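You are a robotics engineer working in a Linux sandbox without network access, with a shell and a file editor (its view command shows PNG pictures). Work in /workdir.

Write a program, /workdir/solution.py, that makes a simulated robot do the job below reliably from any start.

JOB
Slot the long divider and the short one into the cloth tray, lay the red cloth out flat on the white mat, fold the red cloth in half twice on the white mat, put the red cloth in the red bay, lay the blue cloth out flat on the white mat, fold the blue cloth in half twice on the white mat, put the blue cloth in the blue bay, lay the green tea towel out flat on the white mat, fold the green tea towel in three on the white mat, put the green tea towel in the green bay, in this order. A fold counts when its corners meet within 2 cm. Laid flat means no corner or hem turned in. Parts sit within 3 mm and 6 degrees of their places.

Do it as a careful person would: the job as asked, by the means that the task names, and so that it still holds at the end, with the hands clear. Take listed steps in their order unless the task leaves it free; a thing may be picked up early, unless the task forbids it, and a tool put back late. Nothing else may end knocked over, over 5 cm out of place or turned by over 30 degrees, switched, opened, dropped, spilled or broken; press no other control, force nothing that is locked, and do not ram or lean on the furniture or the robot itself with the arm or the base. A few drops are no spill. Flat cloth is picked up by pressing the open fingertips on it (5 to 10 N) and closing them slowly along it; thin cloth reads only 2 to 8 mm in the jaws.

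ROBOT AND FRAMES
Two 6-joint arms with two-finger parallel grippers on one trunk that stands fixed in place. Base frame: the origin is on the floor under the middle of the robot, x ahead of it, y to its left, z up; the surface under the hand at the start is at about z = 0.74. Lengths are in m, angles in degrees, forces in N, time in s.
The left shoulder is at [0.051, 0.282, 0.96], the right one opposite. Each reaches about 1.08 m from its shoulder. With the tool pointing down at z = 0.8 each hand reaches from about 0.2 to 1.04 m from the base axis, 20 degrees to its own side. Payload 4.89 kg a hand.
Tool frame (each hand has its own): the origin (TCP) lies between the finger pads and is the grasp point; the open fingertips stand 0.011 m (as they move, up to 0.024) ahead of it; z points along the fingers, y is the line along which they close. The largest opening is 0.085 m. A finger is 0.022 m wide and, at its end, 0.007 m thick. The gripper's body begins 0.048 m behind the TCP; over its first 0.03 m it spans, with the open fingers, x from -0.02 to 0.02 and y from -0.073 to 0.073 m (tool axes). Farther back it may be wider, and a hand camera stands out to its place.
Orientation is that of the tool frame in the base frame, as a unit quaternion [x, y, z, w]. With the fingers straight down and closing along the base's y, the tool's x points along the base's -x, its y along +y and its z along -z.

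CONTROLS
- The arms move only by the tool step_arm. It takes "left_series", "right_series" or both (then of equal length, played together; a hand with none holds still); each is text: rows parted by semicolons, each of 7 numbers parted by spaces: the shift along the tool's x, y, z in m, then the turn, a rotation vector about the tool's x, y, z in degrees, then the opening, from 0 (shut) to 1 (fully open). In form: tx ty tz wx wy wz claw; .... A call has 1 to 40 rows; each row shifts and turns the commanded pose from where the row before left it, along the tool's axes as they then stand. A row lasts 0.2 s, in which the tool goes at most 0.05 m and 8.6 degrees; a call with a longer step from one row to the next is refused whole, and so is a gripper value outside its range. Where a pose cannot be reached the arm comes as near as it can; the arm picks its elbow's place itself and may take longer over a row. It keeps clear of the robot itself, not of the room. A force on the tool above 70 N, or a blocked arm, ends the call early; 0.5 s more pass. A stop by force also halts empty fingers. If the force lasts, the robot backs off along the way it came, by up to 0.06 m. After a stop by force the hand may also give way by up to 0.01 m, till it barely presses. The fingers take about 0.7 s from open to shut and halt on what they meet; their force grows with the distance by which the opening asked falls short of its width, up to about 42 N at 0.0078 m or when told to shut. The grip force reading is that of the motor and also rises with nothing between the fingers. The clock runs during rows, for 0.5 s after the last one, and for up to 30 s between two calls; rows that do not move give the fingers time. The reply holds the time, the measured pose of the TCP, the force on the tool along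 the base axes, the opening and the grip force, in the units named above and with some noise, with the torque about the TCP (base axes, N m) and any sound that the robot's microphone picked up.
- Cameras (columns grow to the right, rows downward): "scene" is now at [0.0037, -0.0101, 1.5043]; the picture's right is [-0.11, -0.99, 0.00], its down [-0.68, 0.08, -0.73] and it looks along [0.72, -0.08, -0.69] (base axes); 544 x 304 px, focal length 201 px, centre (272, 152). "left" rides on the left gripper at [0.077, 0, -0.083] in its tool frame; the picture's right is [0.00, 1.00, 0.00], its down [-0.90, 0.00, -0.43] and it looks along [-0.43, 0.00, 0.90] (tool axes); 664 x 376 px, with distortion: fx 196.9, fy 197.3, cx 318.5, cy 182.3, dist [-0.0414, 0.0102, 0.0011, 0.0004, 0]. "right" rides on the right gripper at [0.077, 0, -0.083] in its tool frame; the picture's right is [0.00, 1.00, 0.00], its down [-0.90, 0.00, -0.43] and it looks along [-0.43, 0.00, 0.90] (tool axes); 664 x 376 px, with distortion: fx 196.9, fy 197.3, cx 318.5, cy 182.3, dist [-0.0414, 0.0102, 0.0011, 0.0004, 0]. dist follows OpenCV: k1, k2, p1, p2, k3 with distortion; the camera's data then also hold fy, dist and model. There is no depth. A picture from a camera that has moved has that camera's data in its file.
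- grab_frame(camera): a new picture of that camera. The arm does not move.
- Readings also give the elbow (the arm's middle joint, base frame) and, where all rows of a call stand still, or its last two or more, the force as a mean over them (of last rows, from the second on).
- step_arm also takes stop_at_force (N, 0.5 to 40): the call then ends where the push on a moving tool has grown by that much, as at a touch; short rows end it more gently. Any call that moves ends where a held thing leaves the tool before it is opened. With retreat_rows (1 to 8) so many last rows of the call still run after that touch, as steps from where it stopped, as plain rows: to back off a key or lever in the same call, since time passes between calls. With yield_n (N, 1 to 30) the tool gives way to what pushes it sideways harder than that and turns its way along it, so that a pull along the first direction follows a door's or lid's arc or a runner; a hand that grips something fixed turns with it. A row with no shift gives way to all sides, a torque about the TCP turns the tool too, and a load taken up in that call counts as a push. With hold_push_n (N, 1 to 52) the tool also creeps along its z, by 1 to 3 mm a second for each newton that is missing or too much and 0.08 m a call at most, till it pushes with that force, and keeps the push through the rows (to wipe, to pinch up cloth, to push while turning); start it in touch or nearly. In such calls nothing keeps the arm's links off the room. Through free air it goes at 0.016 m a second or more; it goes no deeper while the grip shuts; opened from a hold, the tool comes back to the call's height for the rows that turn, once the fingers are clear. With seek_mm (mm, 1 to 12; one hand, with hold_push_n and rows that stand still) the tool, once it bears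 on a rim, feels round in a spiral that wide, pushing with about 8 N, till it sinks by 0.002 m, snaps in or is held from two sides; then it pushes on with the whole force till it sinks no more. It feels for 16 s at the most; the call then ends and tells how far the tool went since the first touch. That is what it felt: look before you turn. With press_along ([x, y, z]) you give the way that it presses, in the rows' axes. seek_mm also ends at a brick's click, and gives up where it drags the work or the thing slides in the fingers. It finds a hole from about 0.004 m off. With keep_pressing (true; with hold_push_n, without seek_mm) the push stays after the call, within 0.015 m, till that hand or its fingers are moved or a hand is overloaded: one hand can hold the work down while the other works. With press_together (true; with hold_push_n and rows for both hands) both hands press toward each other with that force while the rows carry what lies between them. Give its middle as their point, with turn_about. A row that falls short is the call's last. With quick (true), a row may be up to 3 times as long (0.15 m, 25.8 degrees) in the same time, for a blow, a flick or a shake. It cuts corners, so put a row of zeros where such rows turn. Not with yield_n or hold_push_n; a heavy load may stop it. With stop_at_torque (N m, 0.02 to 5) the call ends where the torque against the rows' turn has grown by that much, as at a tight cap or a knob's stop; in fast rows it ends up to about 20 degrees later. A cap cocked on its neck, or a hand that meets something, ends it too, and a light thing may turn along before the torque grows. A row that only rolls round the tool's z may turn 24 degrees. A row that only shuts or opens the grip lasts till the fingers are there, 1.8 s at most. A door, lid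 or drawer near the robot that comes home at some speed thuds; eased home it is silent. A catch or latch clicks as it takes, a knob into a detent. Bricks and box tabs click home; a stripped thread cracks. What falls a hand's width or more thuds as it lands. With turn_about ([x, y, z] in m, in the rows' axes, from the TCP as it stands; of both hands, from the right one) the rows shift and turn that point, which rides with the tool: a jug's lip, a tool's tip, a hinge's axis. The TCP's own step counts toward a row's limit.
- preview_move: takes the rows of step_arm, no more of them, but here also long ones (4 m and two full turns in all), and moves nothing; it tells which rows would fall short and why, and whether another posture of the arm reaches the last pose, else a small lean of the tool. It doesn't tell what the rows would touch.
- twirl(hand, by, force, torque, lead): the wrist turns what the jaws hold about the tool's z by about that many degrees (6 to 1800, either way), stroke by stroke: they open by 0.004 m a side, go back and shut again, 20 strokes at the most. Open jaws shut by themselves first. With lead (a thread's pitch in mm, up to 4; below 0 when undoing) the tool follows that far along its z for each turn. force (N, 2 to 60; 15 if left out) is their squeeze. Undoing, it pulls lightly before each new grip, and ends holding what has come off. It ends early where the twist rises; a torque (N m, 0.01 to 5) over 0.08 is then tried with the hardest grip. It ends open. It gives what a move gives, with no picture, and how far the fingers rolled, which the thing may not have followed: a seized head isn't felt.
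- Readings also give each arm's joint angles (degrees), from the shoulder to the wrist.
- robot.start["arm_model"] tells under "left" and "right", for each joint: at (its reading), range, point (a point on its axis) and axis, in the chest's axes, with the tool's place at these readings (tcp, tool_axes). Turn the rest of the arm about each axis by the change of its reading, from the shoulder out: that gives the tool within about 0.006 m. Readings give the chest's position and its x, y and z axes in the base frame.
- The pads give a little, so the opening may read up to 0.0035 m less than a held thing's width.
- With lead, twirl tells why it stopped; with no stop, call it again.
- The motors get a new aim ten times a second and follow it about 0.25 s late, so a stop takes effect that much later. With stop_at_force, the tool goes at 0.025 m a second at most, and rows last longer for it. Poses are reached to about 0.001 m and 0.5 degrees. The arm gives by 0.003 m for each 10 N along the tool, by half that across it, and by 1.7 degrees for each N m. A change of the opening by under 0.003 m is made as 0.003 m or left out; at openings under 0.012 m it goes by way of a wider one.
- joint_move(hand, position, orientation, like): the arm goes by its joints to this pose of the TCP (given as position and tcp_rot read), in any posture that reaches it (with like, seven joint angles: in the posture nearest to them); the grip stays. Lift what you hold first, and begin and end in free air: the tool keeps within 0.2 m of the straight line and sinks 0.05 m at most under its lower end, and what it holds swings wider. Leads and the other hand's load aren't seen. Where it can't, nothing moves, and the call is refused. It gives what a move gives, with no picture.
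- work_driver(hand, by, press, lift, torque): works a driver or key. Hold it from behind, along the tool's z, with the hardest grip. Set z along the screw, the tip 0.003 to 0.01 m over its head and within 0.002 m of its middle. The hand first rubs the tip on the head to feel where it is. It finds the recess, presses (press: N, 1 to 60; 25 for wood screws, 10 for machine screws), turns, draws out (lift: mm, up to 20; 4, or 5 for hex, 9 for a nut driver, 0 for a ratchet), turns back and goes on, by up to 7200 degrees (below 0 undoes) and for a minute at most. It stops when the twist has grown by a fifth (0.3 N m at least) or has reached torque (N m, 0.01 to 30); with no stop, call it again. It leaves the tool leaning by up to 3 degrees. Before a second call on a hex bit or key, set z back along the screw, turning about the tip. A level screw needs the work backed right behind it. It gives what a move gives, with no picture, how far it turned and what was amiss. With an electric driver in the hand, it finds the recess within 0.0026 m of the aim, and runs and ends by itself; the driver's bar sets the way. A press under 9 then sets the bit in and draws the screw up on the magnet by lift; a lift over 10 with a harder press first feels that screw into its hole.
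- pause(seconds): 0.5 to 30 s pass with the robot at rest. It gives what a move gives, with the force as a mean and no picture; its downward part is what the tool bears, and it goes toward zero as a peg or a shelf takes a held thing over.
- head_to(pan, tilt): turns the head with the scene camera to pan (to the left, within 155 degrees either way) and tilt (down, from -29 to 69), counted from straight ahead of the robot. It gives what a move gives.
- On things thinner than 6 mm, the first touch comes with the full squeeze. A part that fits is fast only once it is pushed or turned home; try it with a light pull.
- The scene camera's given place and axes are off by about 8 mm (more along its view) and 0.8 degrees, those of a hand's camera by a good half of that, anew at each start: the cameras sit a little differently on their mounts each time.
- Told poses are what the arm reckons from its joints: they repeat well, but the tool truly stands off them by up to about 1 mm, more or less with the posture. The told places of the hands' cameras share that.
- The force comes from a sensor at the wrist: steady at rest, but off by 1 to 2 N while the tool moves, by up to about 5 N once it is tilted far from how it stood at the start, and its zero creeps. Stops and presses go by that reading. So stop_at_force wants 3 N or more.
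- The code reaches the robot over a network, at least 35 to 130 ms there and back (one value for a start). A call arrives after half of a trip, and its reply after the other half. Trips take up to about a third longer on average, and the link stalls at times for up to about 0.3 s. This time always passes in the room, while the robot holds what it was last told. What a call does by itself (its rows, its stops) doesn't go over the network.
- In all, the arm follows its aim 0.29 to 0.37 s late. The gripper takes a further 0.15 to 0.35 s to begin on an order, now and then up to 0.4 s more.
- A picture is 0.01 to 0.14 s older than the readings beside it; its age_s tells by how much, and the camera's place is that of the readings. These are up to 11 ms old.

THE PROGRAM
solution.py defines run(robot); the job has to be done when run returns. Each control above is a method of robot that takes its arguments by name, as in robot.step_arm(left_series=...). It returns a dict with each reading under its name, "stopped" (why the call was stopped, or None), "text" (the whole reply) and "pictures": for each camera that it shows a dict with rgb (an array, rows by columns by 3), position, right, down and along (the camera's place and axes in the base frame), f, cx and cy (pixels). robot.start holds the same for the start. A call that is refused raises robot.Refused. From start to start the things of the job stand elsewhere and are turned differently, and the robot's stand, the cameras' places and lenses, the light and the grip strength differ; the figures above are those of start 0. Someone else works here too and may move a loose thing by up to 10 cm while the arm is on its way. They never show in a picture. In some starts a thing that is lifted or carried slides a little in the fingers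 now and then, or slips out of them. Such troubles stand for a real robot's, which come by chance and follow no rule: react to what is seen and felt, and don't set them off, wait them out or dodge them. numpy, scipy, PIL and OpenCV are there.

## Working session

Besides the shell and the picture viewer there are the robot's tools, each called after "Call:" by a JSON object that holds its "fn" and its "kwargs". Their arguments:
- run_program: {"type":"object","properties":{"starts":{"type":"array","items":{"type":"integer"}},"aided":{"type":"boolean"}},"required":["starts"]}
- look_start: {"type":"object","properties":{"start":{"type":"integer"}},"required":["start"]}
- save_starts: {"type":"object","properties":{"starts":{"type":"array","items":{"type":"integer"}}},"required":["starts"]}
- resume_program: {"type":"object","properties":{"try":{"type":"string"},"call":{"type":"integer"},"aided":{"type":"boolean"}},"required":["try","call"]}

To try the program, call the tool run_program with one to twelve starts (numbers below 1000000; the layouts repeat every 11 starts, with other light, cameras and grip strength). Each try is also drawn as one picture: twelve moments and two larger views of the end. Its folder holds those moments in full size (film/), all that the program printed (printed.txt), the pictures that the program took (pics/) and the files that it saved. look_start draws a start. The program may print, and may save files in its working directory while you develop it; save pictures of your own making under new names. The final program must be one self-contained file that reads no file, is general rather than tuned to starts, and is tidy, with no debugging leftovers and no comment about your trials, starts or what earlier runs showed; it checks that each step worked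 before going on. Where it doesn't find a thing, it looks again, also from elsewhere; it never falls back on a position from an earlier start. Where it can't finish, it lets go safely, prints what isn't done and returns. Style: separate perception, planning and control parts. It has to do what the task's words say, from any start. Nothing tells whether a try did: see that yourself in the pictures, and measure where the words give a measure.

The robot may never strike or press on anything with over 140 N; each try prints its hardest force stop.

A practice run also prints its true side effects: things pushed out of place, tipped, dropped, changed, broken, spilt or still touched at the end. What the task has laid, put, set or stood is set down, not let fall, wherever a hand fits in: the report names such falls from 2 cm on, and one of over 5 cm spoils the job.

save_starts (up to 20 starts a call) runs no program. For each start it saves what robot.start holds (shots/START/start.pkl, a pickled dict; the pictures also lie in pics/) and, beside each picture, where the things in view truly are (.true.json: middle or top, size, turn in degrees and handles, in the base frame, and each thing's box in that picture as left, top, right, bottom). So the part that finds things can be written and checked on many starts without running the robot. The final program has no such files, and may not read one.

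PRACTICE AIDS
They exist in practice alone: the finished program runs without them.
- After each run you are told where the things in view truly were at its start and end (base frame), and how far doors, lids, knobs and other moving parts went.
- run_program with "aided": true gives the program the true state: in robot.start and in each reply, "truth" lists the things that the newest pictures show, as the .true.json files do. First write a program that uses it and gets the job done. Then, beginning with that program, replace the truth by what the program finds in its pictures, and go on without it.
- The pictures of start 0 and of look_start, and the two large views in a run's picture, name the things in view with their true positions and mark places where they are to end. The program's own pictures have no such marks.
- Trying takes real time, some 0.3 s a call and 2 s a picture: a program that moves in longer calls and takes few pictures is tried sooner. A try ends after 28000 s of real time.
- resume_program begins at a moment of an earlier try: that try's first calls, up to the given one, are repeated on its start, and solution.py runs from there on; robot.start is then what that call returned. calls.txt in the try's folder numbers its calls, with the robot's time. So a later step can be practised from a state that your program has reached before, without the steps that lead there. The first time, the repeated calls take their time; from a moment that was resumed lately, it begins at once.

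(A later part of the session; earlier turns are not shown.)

```bash
cd /workdir; ls; wc -l dev/p*.py; cat /tmp/t13.py
```

```text
__pycache__
bak
dev
pics
runs
sets
shots
solution.py
start0
v
    26 dev/p0_head.py
   153 dev/p1_geom.py
    90 dev/p2_cam.py
   202 dev/p2b_cloth.py
   139 dev/p2c_bench.py
   253 dev/p2d_parts.py
   128 dev/p3_plan.py
   199 dev/p3a_parts.py
   141 dev/p3b_cloth.py
   321 dev/p3c_moves.py
   156 dev/p3c_rim.py
   121 dev/p3d_strategy.py
    95 dev/p4_ctl.py
    82 dev/p4b_mover.py
   293 dev/p4c_parts.py
   338 dev/p5_cloth.py
    28 dev/p6_job.py
    26 dev/pstat.py
  2791 total
exec(open('/workdir/dev/load.py').read())
import time
def pb(R): return f"{np.degrees(np.arctan2(-R[2,2],R[0,2])):.0f}/{np.degrees(np.arcsin(R[1,2])):.0f}"
def desc(m):
    if not m: return 'NONE'
    return ' '.join(f"{s[0]}:{pb(m.scoop[-1][s].R)}→{pb(m.course[-1][s].R)}" for s in m.scoop[0])
def sspin(s):
    ps=[next(iter(q.values())) for q in s.path]; return sum(wrap(bearing(b.R[:,0])-bearing(a.R[:,0])) for a,b in zip(ps,ps[1:]))
def pres(P,q,facing,shape,jut=JUT):
    q=facing_first(q,heading(facing)); s=P.presenting(q,shape,jut)
    if not s: print('   NO SLIDE',facing,shape); return None
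    st=np.mean([p.p[:2] for p in s.path[0].values()],0)
    return near_side_first((q-st)@turn(UP,sspin(s))[:2,:2].T+s.end)
def tw(q,a): return (q-q.mean(0))@turn(UP,a)[:2,:2].T+q.mean(0)
for my in (-0.03,-0.08,-0.18,-0.28,-0.38):
    P=planner_for(my); E=EdgePlanner(P.reach,P.bench); C,G=CLOTHS[0],CLOTHS[2]; c=P.place_for(C); t=time.time(); print('my',my)
    print('  sq turns',[pres(P,rect(c,.245,.245),f,C.flat) is not None for f in (0,90,-90)])
    q=pres(P,rect(c,.245,.245),180,C.flat); print('  f1',[desc(E.folding_over(tw(q,a),.004)) for a in (0,4,-4)]); t0=time.time()
    print('  over',[desc(E.turning_over(tw(q,a),c,.245)) for a in (0,4,-4)],round((time.time()-t0)/3,1))
    g=P.place_for(G); qt=pres(P,rect(g,.245,.345),180,G.flat); print('  over towel',qt is not None and [desc(E.turning_over(tw(qt,a),g,.245)) for a in (0,3,-3)])
    q=pres(P,rect(q.mean(0)+[.06,0],.1225,.245),-90,C.folds[0].shape); print('  f2',[desc(E.folding_over(tw(q,a),.004)) for a in (0,5,-5)])
    T=Pose(np.array([0.77,my-0.37,0.744]),np.eye(3))
    q4=pres(P,rect(q.mean(0)+[.06,0],.1225,.1225,0),0,C.folded,0.03)
    print('  ',[desc(E.into_bay(q4,0.025,T@Pose(at_height(BAYS[col],0),np.eye(3)),{0:0.008,-90:0.008})) for col in ('red','blue')])
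    print('  towel turn',[pres(P,rect(g+d,.245,.345,a),f,G.flat) is not None for f in (90,-90) for d,a in (([0,0],0),([.015,-.015],0),([.01,-.01],5),([-.01,.01],-5))],
       'back',[P.shifting(q,g,P.askew(q,G)) is not None for q in (rect(g+d,.345,.245,a) for d,a in (([0,0],3),([0,0],-3),([.02,0],20),([0,0],-20)))])
    q=pres(P,rect(g,.245,.345),90,G.flat)
    if q is None: continue
    print('  t1',q.mean(0),[desc(E.folding_over(tw(q,a),.121)) for a in (0,3,-3)])
    q=pres(P,rect(q.mean(0)+[.057,0],.23,.245),0,G.folds[0].shape); print('  t2',q.mean(0),[desc(E.folding_over(tw(q,a),.005)) for a in (0,3,-3)])
    q=pres(P,rect(q.mean(0)+[.057,0],.115,.245),-90,G.folded,0.03)
    print('  bay',q.mean(0),desc(E.into_bay(q,0,T@Pose(at_height(BAYS['green'],0),np.eye(3)),{90:0.065,-90:0.022})),round(time.time()-t,1),'s')
```

```bash
cd /workdir; cat dev/p3b_cloth.py dev/p3c_moves.py
```

```text
# --- Holds on cloth ------------------------------------------------------------------

LAYER = 0.001           # the thickness of one layer of cloth
ONE_PLY = 0.0029        # a ridge of a single layer reads less than this in the jaws


@dataclass
class Shape:
    """How a cloth lies: its size (long, short), the layers at its thinner end, and by how much it may stand over that size."""
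    size: tuple
    layers: int
    over: float
    lopsided: bool = False      # whether its other end is thicker

    def fits(self, outline, leeway=0.0):
        return lies_as(outline, self.size, self.over + leeway)


@dataclass
class Fold:
    """The end of a cloth that faces this bearing is laid over till so much of the cloth stays bare, and gives it this shape."""
    facing: float
    bare: float
    shape: Shape


@dataclass
class Cloth:
    name: str
    colour: str
    size: tuple
    folds: tuple

    @property
    def flat(self):
        return Shape(self.size, 1, 0.02)

    @property
    def folded(self):
        return self.folds[-1].shape

    @property
    def square(self):
        return self.size[0] == self.size[1]

    def openness(self, outline):
        return outline.area / (self.size[0] * self.size[1])


HALVED_TWICE = (Fold(180, 0.004, Shape((0.245, 0.1225), 2, 0.01)), Fold(-90, 0.004, Shape((0.1225, 0.1225), 4, 0.012)))
IN_THREE = (Fold(90, 0.121, Shape((0.245, 0.23), 1, 0.014, True)), Fold(0, 0.005, Shape((0.245, 0.115), 3, 0.014)))
CLOTHS = (Cloth("red cloth", "red", (0.245, 0.245), HALVED_TWICE), Cloth("blue cloth", "blue", (0.245, 0.245), HALVED_TWICE),
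          Cloth("green tea towel", "green", (0.345, 0.245), IN_THREE))


@dataclass
class Pinch:
    """How cloth is pinched up: how far inside its edge, from what opening, sliding how far inwards, pressing how hard."""
    inset: float
    claw: float
    slide: float
    press: float


HEM_PINCH = Pinch(0.015, 0.45, 0.015, 7.0)
TOP_PINCH = Pinch(0.03, 0.3, 0.0, 2.5)          # takes only the upper of two layers
DEEP_PINCH = Pinch(0.028, 0.55, 0.0, 8.0)
CORNER_PINCH = Pinch(0.026, 0.45, 0.0, 6.0)
STACK_PINCH = Pinch(0.032, 0.5, 0.0, 10.0)


@dataclass
class Hold:
    """One or two places by which to lift a cloth, so that it hangs by drop and can be drawn down towards outward."""
    kind: str
    places: tuple
    outward: np.ndarray
    drop: float
    pinch: Pinch
    promise: float = 1.0

    @property
    def ridge(self):
        return self.outward if self.kind == "corner" else left_of(self.outward)

    @property
    def middle(self):
        return np.mean(self.places, axis=0)


def edge_hold(outline, first, last, cloth, pinch):
    """The Hold by both ends of a stretch of the outline, promising by how straight that is; None if it cannot be a hem."""
    edge = outline.stretch(first, last)
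    span, inward = length(edge[-1] - edge[0]), left_of(unit(edge[-1] - edge[0]))
    depths = (edge - edge[0]) @ inward
    if span < 0.12 or len(edge) * 0.001 > 1.35 * span or abs(depths).max() > 0.045:
        return None
    places = []
    for run in (edge[14:60], edge[:-14][::-1][:46]):
        roomy = outline.covers(run + (pinch.inset + 0.02) * inward)
        places.append(run[np.argmax(roomy) if roomy.any() else -1] + pinch.inset * inward)
    drop = cloth.size[span > cloth.size[1] + 0.015] - pinch.inset
    return Hold("hem", tuple(places), -inward, drop, pinch, np.interp(-depths.min(), [0.01, 0.04], [1, 0.15]))


def hem_holds(outline, cloth, pinch):
    """Holds by two vertices that may be neighbouring corners, or by one and a place along its hem."""
    def like_hem(span, hem):
        return np.interp(span / hem, [0.5, 0.8, 0.98, 1.05], [0.25, 1, 1, 0.03])

    vertices, (long, short), holds = outline.vertices(), cloth.size, []
    for a, b in itertools.permutations(vertices, 2):
        hold, span = edge_hold(outline, a.index, b.index, cloth, pinch), length(b.at - a.at)
        if hold:
            fits = max(0.8 * like_hem(span, short), like_hem(span, long) * (cloth.square or span > short + 0.005))
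            hold.promise *= a.likeness * b.likeness * fits
            holds.append(hold)
    for vertex, ends in itertools.product(vertices, ((0, 185), (-185, 0))):
        hold = edge_hold(outline, vertex.index + ends[0], vertex.index + ends[1], cloth, pinch)
        if hold:
            hold.promise *= 0.2 * vertex.likeness
            holds.append(hold)
    return holds


def corner_holds(outline, cloth, promise):
    """Holds with one hand by a vertex; the cloth then hangs out to its opposite corner."""
    cells, holds = outline.inner(0.001), []
    for vertex in outline.vertices():
        outward = unit(vertex.at - cells[np.linalg.norm(cells - vertex.at, axis=1) < 0.04].mean(axis=0))
        holds.append(Hold("corner", (vertex.at - CORNER_PINCH.inset * outward,), outward, np.hypot(*cloth.size) - 0.03,
                          CORNER_PINCH, promise * vertex.likeness))
    return holds


def lies_in_bay(outline, cloth, bay):
    """Whether a cloth lies folded between the walls of its bay."""
    x, y, _ = abs(bay.inverse() @ np.c_[outline.points, np.zeros(len(outline.points))]).max(axis=0)
    return x < TRAY_HALF / 2 + 0.004 and y < TRAY_HALF / (1 + cloth.square) + 0.004 and cloth.folded.fits(outline, 0.005)


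# --- Moves with cloth ----------------------------------------------------------------

COMB_CLAW = 0.14        # fingertips that were quite shut would pick the cloth up


def nearest_leg(points, place):
    """The index of the point that comes next for something at this place on the way through the points."""
    misses = [length(place - a) + length(b - place) - length(b - a) for a, b in zip(points, points[1:])]
    return int(np.argmin(misses)) + 1 if misses and min(misses) < 0.01 else 0


@dataclass
class Step:
    """Where the hands that hold a cloth are: their middle, the fingertips' height and how far they have turned."""
    middle: np.ndarray
    z: float
    spin: float = 0.0


@dataclass
class Course:
    """The steps up to where a cloth hangs and the steps down from there."""
    cost: float
    rise: list
    fall: list


@dataclass
class Move:
    """A hold with the poses in which the hands pinch it and the course along which they take it."""
    hold: Hold
    rig: "Rig"
    course: Course
    cost: float


@dataclass
class Comb:
    """One hand holds a cloth down while the other one's shut fingertips sweep along the stroke, just above the table."""
    spots: dict
    sweeper: str
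    stroke: np.ndarray


@dataclass
class Slide:
    """One or both hands press on a cloth with open fingers and take it through these poses, till its middle is at end."""
    path: list
    end: np.ndarray


class Rig:
    """The hands that hold a cloth, moved as one."""

    def __init__(self, reach, spots):
        self.reach, self.spots = reach, spots
        self.middle = np.mean([pose.p[:2] for pose in spots.values()], axis=0)
        self.span = 2 * length(next(iter(spots.values())).p[:2] - self.middle)

    def widened(self, span):
        return Rig(self.reach, {side: spot.shifted(at_height(unit(spot.p[:2] - self.middle) * (span - self.span) / 2, 0))
                                for side, spot in self.spots.items()})

    def attitude(self, side, step):
        return turn(UP, step.spin) @ self.spots[side].R

    def poses(self, step):
        """The hands' poses, leant where they must be, or None if the arms cannot take them."""
        poses = {}
        for side, spot in self.spots.items():
            xy = step.middle + turn(UP, step.spin)[:2, :2] @ (spot.p[:2] - self.middle)
            pose = Pose(at_height(xy, step.z), self.attitude(side, step))
            for _ in range(2):
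                pose = pose and self.reach.lean(side, Pose(at_height(xy, step.z + touch_height(pose.R)), pose.R), 0.008)
            if pose is None:
                return None
            poses[side] = pose
        return poses if len(poses) == 1 or self.reach.apart(poses) > 0.018 else None

    def path(self, steps):
        """The poses for a list of steps, or None if one cannot be taken or a wrist would overturn."""
        path, last = [], None
        for step in steps:
            poses = self.poses(step)
            if poses is None:
                return None
            rolls = np.array([self.reach.arms[s].posture(p).wrist_roll for s, p in poses.items()])
            if last is not None and abs(rolls - last).max() > 120:
                return None
            path.append(poses)
            last = rolls
        return path


def carried(start, goal, z, spin):
    """Steps at one height from one place to another while turning."""
    count = max(2, int(abs(spin) / 20) + 1, int(length(goal - start) / 0.08) + 1)
    return [Step(start + (goal - start) * k / count, z, spin * k / count) for k in range(1, count + 1)]


class ClothPlanner:
    """Chooses how the hands pinch a hold and along which course they take it."""

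    def __init__(self, reach, bench):
        self.reach, self.bench = reach, bench

    def place_for(self, cloth):
        """Where on the mat a cloth is best worked: drawn to the left where the left arm would else have far to go."""
        room = (self.bench.mat_size[1] - cloth.size[0]) / 2 - 0.008
        return self.bench.mat + np.clip(-0.15 - self.bench.mat[1], 0, room) * heading(self.bench.yaw + 90)[:2]

    def pinch_poses(self, side, place, hold):
        """(cost, pose, posture) for pinching up the ridge of a hold at one of its places, the best first."""
        found, z = [], self.bench.height_at(place)
        for skew, flip, pitch in itertools.product((0, 12, -12, 24, -24), (0, 180), (0, 10, -10, 20, -20, 30, -30, 40, -40)):
            R = tool_down(bearing(hold.ridge) + skew + flip, pitch)
            pose = Pose(at_height(place, z + touch_height(R, hold.pinch.claw)), R)
            if self.reach.fits(side, pose) and self.reach.fits(side, pose.backed(0.05)):
                posture = self.reach.arms[side].posture(pose)
                found.append(((skew / 25) ** 2 + (pitch / 35) ** 2 + (posture.wrist_roll / 400) ** 2, pose, posture))
        return sorted(found, key=lambda option: option[0])

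    def pinch_choices(self, hold, sides):
        """(cost, poses, wrist rolls) for the given hands at the places of a hold, the best first."""
        places = dict(zip(sides, hold.places))
        options = [self.pinch_poses(side, place, hold)[:36] for side, place in places.items()]
        choices = []
        for both in itertools.product(*options):
            if len(both) == 1 or gap_between(both[0][2], both[1][2]) > 0.025:
                choices.append((sum(o[0] for o in both), dict(zip(places, (o[1] for o in both))),
                                np.array([o[2].wrist_roll for o in both])))
        return sorted(choices, key=lambda choice: choice[0])

    def fit(self, hold, courses, tries=3, leeway=50.0):
        """The cheapest Move along one of these courses, or None; leaning a hand by leeway at the end costs 1."""
        best = None
        for sides in itertools.permutations(SIDES, len(hold.places)):
            choices = self.pinch_choices(hold, sides)
            for course in sorted(courses, key=lambda course: course.cost):
                last = course.fall[-1]
                for pinch_cost, spots, _ in [c for c in choices if abs(c[2] + last.spin).max() < 175][:tries]:
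                    if best and course.cost + pinch_cost >= best.cost:
                        break
                    rig = Rig(self.reach, spots)
                    path = rig.path(course.fall[::-1]) and rig.path(course.rise + course.fall)
                    if path:
                        leaning = max(p.angle_to(Pose(p.p, rig.attitude(s, last))) for s, p in path[-1].items())
                        total = course.cost + pinch_cost + (leaning / leeway) ** 2
                        if best is None or total < best.cost:
                            best = Move(hold, rig, course, total)
        return best

    def widest(self, move, span):
        """The rig of a move widened as far towards this span as its course allows."""
        rigs = (move.rig.widened(trial) for trial in np.arange(span, move.rig.span, -0.025))
        return next((rig for rig in rigs if rig.path(move.course.rise[-1:] + move.course.fall)), move.rig)

    def laying(self, hold, body, centre, draws):
        """Courses that lift a cloth, turn it and draw it down round this centre; draws gives the cost of each bearing.

        Drawn away from the robot, it is pulled up over the table's edge, which strips open what is tucked under.
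        """
        bench, z, hang, both = self.bench, self.bench.mat_z, hold.drop - 0.01, len(hold.places) == 2
        top = z + hang + 0.03
        over = np.array([np.clip(body[0], bench.edge_x + 0.08, bench.mat[0]), body[1]])
        over = (over + hold.middle) / 2 if over[0] < hold.middle[0] else over
        rise = [Step(hold.middle + (over - hold.middle) * k ** 2, z + (top - z) * k) for k in (0.15, 0.4, 0.7, 1.0)]
        for (draw, cost), aside in itertools.product(draws.items(), (0.0, 0.04)):
            spin, ahead = wrap(bench.yaw + draw - bearing(hold.outward)), heading(bench.yaw + draw)[:2]
            stripped = both and abs(draw) <= 30
            end = centre + [0, aside] + ahead * (hold.drop / 2 - 0.018)
            start = end - ahead * ((end[0] - bench.edge_x + 0.06) / ahead[0] if stripped else hang + 0.07 * both)
            tray_side = min(start[1], end[1]) - 0.12 * abs(ahead[0])
            start, end = (place + [0, max(0.0, bench.mat[1] - 0.17 - tray_side)] for place in (start, end))
            down, run, knee = (0.07, 0.15, 0.08) if stripped else (-0.012, 0.03 + 0.07 * both, 0.028)
            fall = [Step(start, z + hang - down, spin)]
            fall += [Step(place, height, spin) for place, height in zip(np.linspace(start + ahead * run, end - 0.04 * ahead, 4),
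                                                                        np.linspace(z + hang - knee, z + 0.022, 4))]
            if abs(spin) < 150 or not both:
                yield Course(cost + 10 * aside + (spin / 150) ** 2, rise,
                             carried(over, start, top, spin) + fall + [Step(end, z + 0.009, spin)])

    def pressing_poses(self, side, place, yaws, tilts):
        """(cost, pose, posture) for nearly shut fingertips on a place, the best first; yaws gives the cost of each bearing."""
        found = []
        for (yaw, cost), tilt in itertools.product(yaws.items(), tilts):
            R = tilted(yaw, tilt)
            pose = Pose(at_height(place, self.bench.height_at(place) + touch_height(R, COMB_CLAW)), R)
            if self.reach.fits(side, pose) and self.reach.fits(side, pose.backed(0.05)):
                posture = self.reach.arms[side].posture(pose)
                found.append((cost + (length(tilt) / 25) ** 2 + (posture.wrist_roll / 300) ** 2, pose, posture))
        return sorted(found, key=lambda option: option[0])[:24]

    def combing(self, outline, flaw):
        """The Comb that sweeps outwards over a flaw, or None."""
        out, options = flaw.outward, []
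        start = flaw.at - max(flaw.depth + 0.03, 0.07 * (flaw.kind == "hem")) * out
        stroke = at_height(np.maximum(flaw.at + (flaw.depth + 0.012) * out, [0, self.bench.mat[1] - 0.18]) - start, 0)
        across = {bearing(out) + flip + skew: (skew / 40) ** 2 for flip in (90, -90) for skew in (0, 20, -20, 45, -45)}
        for (pinner, sweeper), away in itertools.product(itertools.permutations(SIDES), (0.16, 0.13, 0.1)):
            if outline.covers(start - (away + 0.015) * out):
                far = {side: unit(start - self.reach.arms[side].base[:2]) for side in SIDES}
                pins = self.pressing_poses(pinner, start - away * out, dict.fromkeys(range(0, 360, 45), 0.0),
                                           [0 * out, 18 * out, 30 * out, 20 * far[pinner], 35 * far[pinner]])
                sweeps = self.pressing_poses(sweeper, start, across, [0 * out, -15 * out, 15 * far[sweeper], 30 * far[sweeper]])
                options += [(0.4 * pin[0] + sweep[0], {pinner: pin[1], sweeper: sweep[1]}, sweeper) for sweep in sweeps
                            if self.reach.fits(sweeper, sweep[1].shifted(stroke))
                            for pin in pins if gap_between(pin[2], sweep[2]) > 0.025]
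        for _, spots, sweeper in sorted(options, key=lambda option: option[0])[:200]:
            swept = [{**spots, sweeper: spots[sweeper].shifted(share * stroke)} for share in (0.5, 1.0)]
            if all(self.reach.apart(poses) > 0.025 for poses in swept + [{s: pose.backed(0.06) for s, pose in swept[1].items()}]):
                return Comb(spots, sweeper, stroke)
        return None

    def tracks(self, side, steps, offset, yaws):
        """(cost, poses) for each of these yaws with which a hand can go through the steps, offset from their middle."""
        for yaw in yaws:
            poses = [Pose(at_height(step.middle, step.z) + turn(UP, step.spin) @ offset, tool_down(yaw + step.spin)) for step in steps]
            rolls = np.array([self.reach.arms[side].posture(pose).wrist_roll for pose in poses])
            if all(self.reach.fits(side, pose) for pose in poses) and abs(np.diff(rolls)).max() < 120:
                yield abs(rolls).max() / 600 + length((poses[0].p - self.reach.arms[side].base)[:2]), poses

    def sliding(self, place, corners, steps, layers=1, along=None):
        """The Slide from a place through the steps, or None. The fingers open along the cloth or this bearing;
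        a long cloth takes a hand on each half, with the fingers across it."""
        sizes, z = side_lengths(corners), self.bench.height_at(place) + LAYER * (layers - 1) + touch_height(tool_down(), 1.0)
        steps = [Step(step.middle, z, step.spin) for step in [Step(place, z)] + steps]
        either = along is None and np.ptp(sizes) < 0.05
        along = long_bearing(corners) if along is None else along
        if sizes.max() < 0.29:
            yaws = along + np.array((90, -90, 0, 180) if either else (90, -90))
            options = [(cost, [{side: pose} for pose in poses]) for side in SIDES for cost, poses in self.tracks(side, steps, 0 * UP, yaws)]
        else:
            options = [(left[0] + right[0], [dict(zip(SIDES, both)) for both in zip(left[1], right[1])])
                       for offset in np.outer((0.095, -0.095), heading(along))
                       for left, right in itertools.product(self.tracks("left", steps, offset, (along, along + 180)),
                                                            self.tracks("right", steps, -offset, (along, along + 180)))]
        for _, path in sorted(options, key=lambda option: option[0]):
            if len(path[0]) == 1 or all(self.reach.apart(poses) > 0.025 for poses in path):
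                return Slide(path, steps[-1].middle)
        return None

    def askew(self, corners, cloth):
        """The least turn that squares a cloth with the mat, its long side along the mat's."""
        return wrap(self.bench.yaw + 90 - long_bearing(corners), 90 if cloth.square else 180)

    def free_of_tray(self, corners, place):
        """The place, drawn to the left till a cloth can turn there."""
        return np.maximum(place, [0, self.bench.mat[1] - 0.17 + length(corners[2] - corners[0]) / 2])

    def shifting(self, corners, centre, spin):
        """The Slide that takes a cloth to this centre while turning it, or None."""
        middle = corners.mean(axis=0)
        if abs(spin) < 25:
            return self.sliding(middle, corners, carried(middle, centre, 0.0, spin))
        free = self.free_of_tray(corners, centre)
        return self.sliding(middle, corners, carried(middle, free, 0.0, spin - np.clip(spin, -20, 20)) + [Step(centre, 0.0, spin)])

    def overhanging(self, corners, cloth, flaw):
        """The Slide that takes a flaw out over the table's edge and back, or None; only a square cloth bears turning."""
        bench, middle = self.bench, corners.mean(axis=0)
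        facing = wrap(bench.yaw + 180 - bearing(flaw.outward))
        spin = np.sign(facing) * max(0.0, abs(facing) - 20 * (flaw.kind == "corner")) * cloth.square
        if abs(facing - spin) > 60:
            return None
        place, spun = middle - 0.025 * flaw.outward, turn(UP, spin)[:2, :2]
        inside = bench.mat + [0.02, 0] + spun @ (place - middle)
        tip = spun @ (flaw.at - flaw.depth * flaw.outward - place)
        outside = np.array([max(bench.edge_x - 0.035 - tip[0], bench.edge_x + 0.055), inside[1]])
        last = spin + self.askew((corners - middle) @ spun.T, cloth)
        home = self.place_for(cloth) + turn(UP, last)[:2, :2] @ (place - middle)
        steps = carried(place, inside, 0.0, spin) + [Step(outside, 0.0, spin), Step(inside, 0.0, spin), Step(home, 0.0, last)]
        return self.sliding(place, corners, steps)

    def presenting(self, corners, shape, jut):
        """The Slide that brings the first side of a cloth out over the table's edge by jut, or None."""
        middle, half = corners.mean(axis=0), (corners[1] - corners[0]) / 2
        outward = corners[0] + half - middle
        least = wrap(self.bench.yaw + 180 - bearing(outward * length(outward) - left_of(half) * length(half)))
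        back = 0.022 * shape.lopsided
        place, slides = middle - back * unit(outward), []
        goal = np.array([self.bench.edge_x - jut + length(outward) + back, middle[1]])
        if abs(least) > 45:
            goal = self.free_of_tray(corners, goal + [0, np.clip(-0.05 - middle[1], -0.04, 0.055) * (shape.layers == 2)])
        for spin in [least] + [least - 360 * np.sign(least)] * int(abs(least) > 135):
            turned = np.array([max(goal[0] + 0.035, place[0] - 0.03), goal[1]])
            steps = carried(place, turned, 0.0, spin - np.clip(spin, -25, 25)) if abs(spin) > 25 else []
            slides.append(self.sliding(place, corners, steps + [Step(goal, 0.0, spin)], shape.layers + shape.lopsided,
                                       bearing(half) if shape.lopsided else None))
        return next(filter(None, slides), None)

    def parting(self, outline, other, park):
        """(Move, pin) for one hand to take another cloth off towards park while the other holds this one down, or None."""
        bench, grips, pins = self.bench, other.inner(0.02), outline.inner(0.018)
        gaps = np.array([length(place - outline.nearest(place)) for place in grips])
        place = grips[np.argmin(abs(gaps - 0.045) + 0.1 * np.linalg.norm(grips - outline.centre, axis=1))]
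        away = unit(park - outline.nearest(place))
        goal = place + away * max(0.13, (park - place) @ away)
        hold = Hold("corner", (place,), -away, 0.1, CORNER_PINCH)
        course = Course(0.0, [Step(place + 0.06 * away, bench.mat_z + 0.06)],
                        carried(place + 0.06 * away, goal, bench.mat_z + 0.14, 0.0) + [Step(goal, bench.mat_z + 0.045)])
        for apart, side in itertools.product((0.13, 0.16, 0.2), SIDES):
            pin = pins[np.argmin(abs(np.linalg.norm(pins - place, axis=1) - apart) + 0.3 * (pins - place) @ away)]
            holding = self.pressing_poses(other_side(side), pin, dict.fromkeys(range(0, 360, 45), 0.0), [0 * away, 20 * away])
            for (_, spot, posture), (_, pose, held) in itertools.product(self.pinch_poses(side, place, hold)[:20], holding):
                rig = Rig(self.reach, {side: spot})
                path = gap_between(posture, held) > 0.025 and rig.path(course.rise + course.fall)
                if path and all(self.reach.apart({**poses, other_side(side): pose}) > 0.02 for poses in path):
                    return Move(hold, rig, course, 0.0), {other_side(side): pose}
        return None

    def over_tray(self, outline, tray):
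        """A pose of the right hand over that part of a cloth on the tray which lies farthest from walls and dividers, or None."""
        places = outline.inner(0.02)
        x, y, _ = (tray.inverse() @ np.c_[places, np.zeros(len(places))]).T
        free = np.minimum.reduce([abs(x), abs(np.maximum(abs(x), abs(y)) - TRAY_HALF), np.where(x < 0, abs(y), 1.0)])
        place = at_height(places[np.argmax(free)], tray.p[2] + 0.1)
        poses = [Pose(place, tilted(yaw, tilt)) for tilt in ((0, 0), (0, -12), (12, -12), (12, -24)) for yaw in (0, 45, -45, 90, -90)]
        return next((pose for pose in poses if all(self.reach.fits("right", pose.raised(up)) for up in (0.0, -0.08))), None)
```

```bash
cd /workdir; cat dev/p0_head.py dev/p1_geom.py dev/p3_plan.py
```

```text
"""Slots two dividers into a tray, then spreads, folds and stows three cloths with a two-armed robot.

The file has five parts: geometry, perception, planning, control and the job itself.
Lengths are in metres and angles in degrees, in the robot's base frame.
"""
import itertools
from dataclasses import dataclass

import cv2
import numpy as np
from scipy import ndimage, optimize
from scipy.spatial.transform import Rotation

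SIDES = ("left", "right")
UP = np.array([0.0, 0.0, 1.0])
MAX_OPENING = 0.085
CAMERA_PLACE = np.array([0.077, 0.0, -0.083])       # a hand's camera in its tool frame


class Setback(Exception):
    """A step did not work; it may be tried again."""


class Impasse(Setback):
    """A step cannot be done, and trying again would only do harm."""


# ======================================================================================
# Geometry
# ======================================================================================

def other_side(side):
    return SIDES[side == "left"]


def unit(v):
    v = np.asarray(v, float)
    return v / (np.linalg.norm(v, axis=-1, keepdims=True) + 1e-12)


def length(v):
    return float(np.linalg.norm(v))


def at_height(xy, z):
    return np.array([xy[0], xy[1], z], float)


def heading(angle):
    """The level unit vector at this angle from the base's x axis."""
    return np.array([np.cos(np.radians(angle)), np.sin(np.radians(angle)), 0.0])


def bearing(v):
    return float(np.degrees(np.arctan2(v[1], v[0])))


def wrap(angle, period=360.0):
    return (angle + period / 2) % period - period / 2


def left_of(v):
    """A plane vector turned by a quarter turn anticlockwise."""
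    return np.array([-v[1], v[0]])


def turn(axis, angle):
    return Rotation.from_rotvec(unit(axis) * angle, degrees=True).as_matrix()


def tool_down(yaw=0.0, pitch=0.0, roll=0.0):
    """Fingers down with the camera behind them as seen along yaw; pitch swings the fingers ahead, roll to the left."""
    return Rotation.from_euler("ZYX", [yaw, -pitch, roll], degrees=True).as_matrix() @ np.diag([-1.0, 1.0, -1.0])


def finger_reach(claw):
    """How far the fingertips stand ahead of the TCP at this opening."""
    return np.sqrt(0.057 ** 2 - (claw * MAX_OPENING / 2 - 0.006) ** 2) - 0.0325


def touch_height(R, claw=0.4):
    """How high the TCP stands over a surface when the fingertips touch it."""
    return finger_reach(claw) * abs(R[2, 2]) + 0.009 * abs(R[2, 0]) + 0.006 * abs(R[2, 1])


@dataclass
class Pose:
    p: np.ndarray
    R: np.ndarray

    def __matmul__(self, other):
        if isinstance(other, Pose):
            return Pose(self.p + self.R @ other.p, self.R @ other.R)
        return np.asarray(other, float) @ self.R.T + self.p

    def inverse(self):
        return Pose(-self.R.T @ self.p, self.R.T)

    def shifted(self, shift):
        return Pose(self.p + shift, self.R)

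    def raised(self, height):
        return self.shifted(height * UP)

    def backed(self, distance):
        return self.shifted(-distance * self.R[:, 2])

    def angle_to(self, other):
        return float(np.degrees(np.arccos(np.clip((np.trace(self.R.T @ other.R) - 1) / 2, -1, 1))))

    def towards(self, other, share):
        spin = Rotation.from_matrix(self.R.T @ other.R).as_rotvec()
        return Pose(self.p + share * (other.p - self.p), self.R @ Rotation.from_rotvec(share * spin).as_matrix())


@dataclass
class Posture:
    """How an arm stands: the reach it has to spare, its wrist angles and a hull of balls round its links."""
    slack: float
    wrist_pitch: float
    wrist_bend: float
    wrist_roll: float
    balls: np.ndarray
    radii: np.ndarray


class ArmModel:
    """Closed-form posture of a six-joint arm with three parallel middle axes, elbow up."""

    HAND_BALLS = np.array([[0, 0, -0.25, 0.048], [0, 0, -0.20, 0.045], [0, 0, -0.15, 0.045], [0, 0, -0.10, 0.042],
                           [0.075, 0, -0.10, 0.03], [0, 0.035, -0.055, 0.025], [0, -0.035, -0.055, 0.025],
                           [-0.028, 0, -0.105, 0.024], [0, 0, -0.01, 0.02]])

    def __init__(self, model, chest):
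        points, axes = np.array(model["point"]) + chest, np.array(model["axis"])
        across = unit(axes[1])

        def in_plane(v):
            return length(v - across * (v @ across))

        self.base = points[0]
        self.upper = in_plane(points[3] - points[1])
        self.fore = in_plane(points[4] - points[3])
        self.offset = float((points[5] - self.base) @ across)
        self.wrist = abs(float((points[6] - points[5]) @ axes[5]))
        self.hand = abs(float((np.array(model["tcp"]) + chest - points[5]) @ axes[6]))

    def posture(self, pose):
        axis = pose.R[:, 2]
        centre = pose.p - self.hand * axis
        out = (centre - self.base)[:2]
        swing = np.arctan2(out[1], out[0]) - np.arcsin(np.clip(self.offset / max(length(out), 1e-6), -1, 1))
        ahead = np.array([np.cos(swing), np.sin(swing), 0.0])
        across = np.array([-ahead[1], ahead[0], 0.0])
        link = np.cross(axis, across)
        bend = float(np.degrees(np.arcsin(min(1.0, length(link)))))
        link = unit(link)
        knuckle = centre - self.wrist * link
        forearm_end = knuckle - self.offset * across
        r, z = (forearm_end - self.base) @ ahead, forearm_end[2] - self.base[2]
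        span = np.hypot(r, z)
        lift = np.arctan2(z, r) + np.arccos(
            np.clip((self.upper ** 2 + span ** 2 - self.fore ** 2) / (2 * self.upper * span), -1, 1))
        elbow = self.base + self.upper * (np.cos(lift) * ahead + np.sin(lift) * UP)
        forearm = forearm_end - elbow
        pitch = np.degrees(np.arctan2(-forearm[2], forearm @ ahead) + np.arctan2(link[2], link @ ahead)) + 90
        roll = np.degrees(np.arctan2(np.cross(link, pose.R[:, 0]) @ axis, -link @ pose.R[:, 0]))
        balls = np.vstack([np.linspace(self.base, elbow, 5) + self.offset * across,
                           np.linspace(elbow, forearm_end, 6), knuckle, pose @ self.HAND_BALLS[:, :3]])
        radii = np.r_[[0.075] * 4, 0.088, 0.075, [0.05] * 4, 0.068, 0.06, self.HAND_BALLS[:, 3]]
        slack = min(self.upper + self.fore - span, span - 0.22)
        return Posture(float(slack), float(pitch), bend, float(roll), balls, radii)


def gap_between(a, b):
    """The free distance between two arms' postures."""
    apart = np.linalg.norm(a.balls[:, None] - b.balls[None], axis=2)
    return float((apart - a.radii[:, None] - b.radii[None]).min())


# ======================================================================================
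# Planning
# ======================================================================================

def swung(tilt):
    """The turn that swings fingers which point down by the level vector tilt (degrees)."""
    return Rotation.from_rotvec([tilt[1], -tilt[0], 0], degrees=True).as_matrix()


def tilted(yaw, tilt):
    return swung(tilt) @ tool_down(yaw)


def yaw_and_tilt(R):
    tilt = unit(R[:2, 2]) * np.degrees(np.arccos(np.clip(-R[2, 2], -1, 1)))
    return bearing(-(swung(-tilt) @ R)[:, 0]), tilt


class Reach:
    """Finds poses and ways that the arms can take without meeting each other or the side wall."""

    def __init__(self, arms):
        self.arms = arms
        self.wall_y = -np.inf

    def outward(self, side, p):
        """The bearing of the arm's plane when its hand is over this place."""
        arm = self.arms[side]
        out = (np.asarray(p) - arm.base[:len(p)])[:2]
        return bearing(out) - np.degrees(np.arcsin(np.clip(arm.offset / length(out), -1, 1)))

    def rest_pose(self, side):
        return Pose(np.array([0.48, 0.36 if side == "left" else max(-0.36, self.wall_y + 0.22), 1.02]), tool_down(0))

    def wall_gap(self, posture):
        return float((posture.balls[5:, 1] - posture.radii[5:]).min() - self.wall_y)

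    def fits(self, side, pose, slack=0.006):
        posture = self.arms[side].posture(pose)
        return (posture.slack >= slack and -61 <= posture.wrist_pitch <= 268 and posture.wrist_bend >= 22
                and abs(posture.wrist_roll) <= 169 and self.wall_gap(posture) >= 0.004)

    def lean(self, side, pose, slack=0.012):
        """The pose leant by the least that lets the arm take it, or None."""
        yaw, tilt = yaw_and_tilt(pose.R)
        far = 72 * unit((pose.p - self.arms[side].base)[:2])
        for _ in range(50):
            pose = Pose(pose.p, tilted(yaw, tilt))
            if self.fits(side, pose, slack):
                return pose
            posture = self.arms[side].posture(pose)
            tilt = tilt + 2.0 * (unit(far - tilt) if posture.slack < slack or posture.wrist_bend < 22 else np.array([0, -1]))
            if length(tilt) > 80:
                break
        return None

    def apart(self, poses):
        return gap_between(*(self.arms[s].posture(poses[s]) for s in SIDES))

    def blend(self, side, a, b, share):
        """A pose between two others that keeps the wrist inside its range of roll."""
        (yaw_a, tilt_a), (yaw_b, tilt_b) = yaw_and_tilt(a.R), yaw_and_tilt(b.R)
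        out_a, out_b = self.outward(side, a.p), self.outward(side, b.p)
        yaw_a, yaw_b = out_a + wrap(yaw_a - out_a), out_b + wrap(yaw_b - out_b)
        return Pose(a.p + share * (b.p - a.p), tilted(yaw_a + share * (yaw_b - yaw_a), tilt_a + share * (tilt_b - tilt_a)))

    def way(self, start, goal, clearance=0.0):
        """Way points for the hands in goal from the poses in start, leant where they must be; None if there is no way."""
        count = 1
        for side in goal:
            samples = [self.blend(side, start[side], goal[side], k / 4) for k in range(5)]
            swing = sum(a.angle_to(b) for a, b in zip(samples, samples[1:]))
            count = max(count, int(np.ceil(max(swing / 24, length(goal[side].p - start[side].p) / 0.09))))
        clearance = min(clearance, self.apart(start) - 0.004, self.apart({**start, **goal}) - 0.004)
        points = []
        for k in range(1, count):
            poses = {s: self.lean(s, self.blend(s, start[s], goal[s], k / count), 0.006) for s in goal}
            if None in poses.values() or self.apart({**start, **poses}) < clearance:
                return None
            points.append(poses)
        return points + [dict(goal)]

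    def turns(self, start, goal, clearance):
        """A way for both hands together, else for one after the other."""
        points = self.way(start, goal, clearance)
        for first, second in itertools.permutations(goal, 2):
            if points is None:
                half = {**start, first: goal[first]}
                if self.apart(half) >= clearance:
                    parts = self.way(start, {first: goal[first]}, clearance), self.way(half, {second: goal[second]}, clearance)
                    points = None if None in parts else parts[0] + parts[1]
        return points

    def drawn_back(self, poses, distance):
        """The poses lifted and drawn towards their own shoulders."""
        back = {}
        for side, pose in poses.items():
            home = self.arms[side].base[:2] * [1, 1.3] + [0.25, 0]
            xy = pose.p[:2] + min(distance, length(home - pose.p[:2]) - 0.15) * unit(home - pose.p[:2])
            back[side] = self.lean(side, Pose(at_height(xy, max(pose.p[2], 0.92)), pose.R)) or pose
        return back

    def route(self, start, goal, clearance=0.015):
        """A way from start to goal: straight if that is free, else by way of places nearer the shoulders."""
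        points = self.turns(start, goal, clearance)
        for distance in (0.12, 0.25):
            if points is None:
                stops = [start, self.drawn_back(start, distance), self.drawn_back({**start, **goal}, distance), {**start, **goal}]
                parts = [self.turns(a, b, clearance) for a, b in zip(stops, stops[1:])]
                points = None if None in parts else sum(parts, [])
        return points

    def clear_above(self, side, pose, z):
        """Whether all of the arm but its fingertips stays above this height."""
        posture = self.arms[side].posture(pose)
        return (posture.balls[5:-1, 2] - posture.radii[5:-1]).min() > z

    def viewpoint(self, side, target, bearings, other, distance=0.24, steepness=55):
        """A pose whose camera looks down on the target along the first of these bearings that can be had, or None."""
        for extra, flatter, yaw in itertools.product((0.0, 0.06, 0.14), (0, 10, 20), bearings):
            R = tool_down(yaw, max(0.0, 90 - steepness + flatter - 16))
            sight = tool_down(yaw, 90 - steepness + flatter)[:, 2]
            pose = Pose(target - (distance + extra) * sight - R @ CAMERA_PLACE, R)
            if (self.fits(side, pose, 0.012) and self.clear_above(side, pose, TABLE_Z + 0.1)
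                    and pose.p[2] > TABLE_Z + 0.09 and self.apart({side: pose, other_side(side): other}) > 0.035):
                return pose
        return None
```

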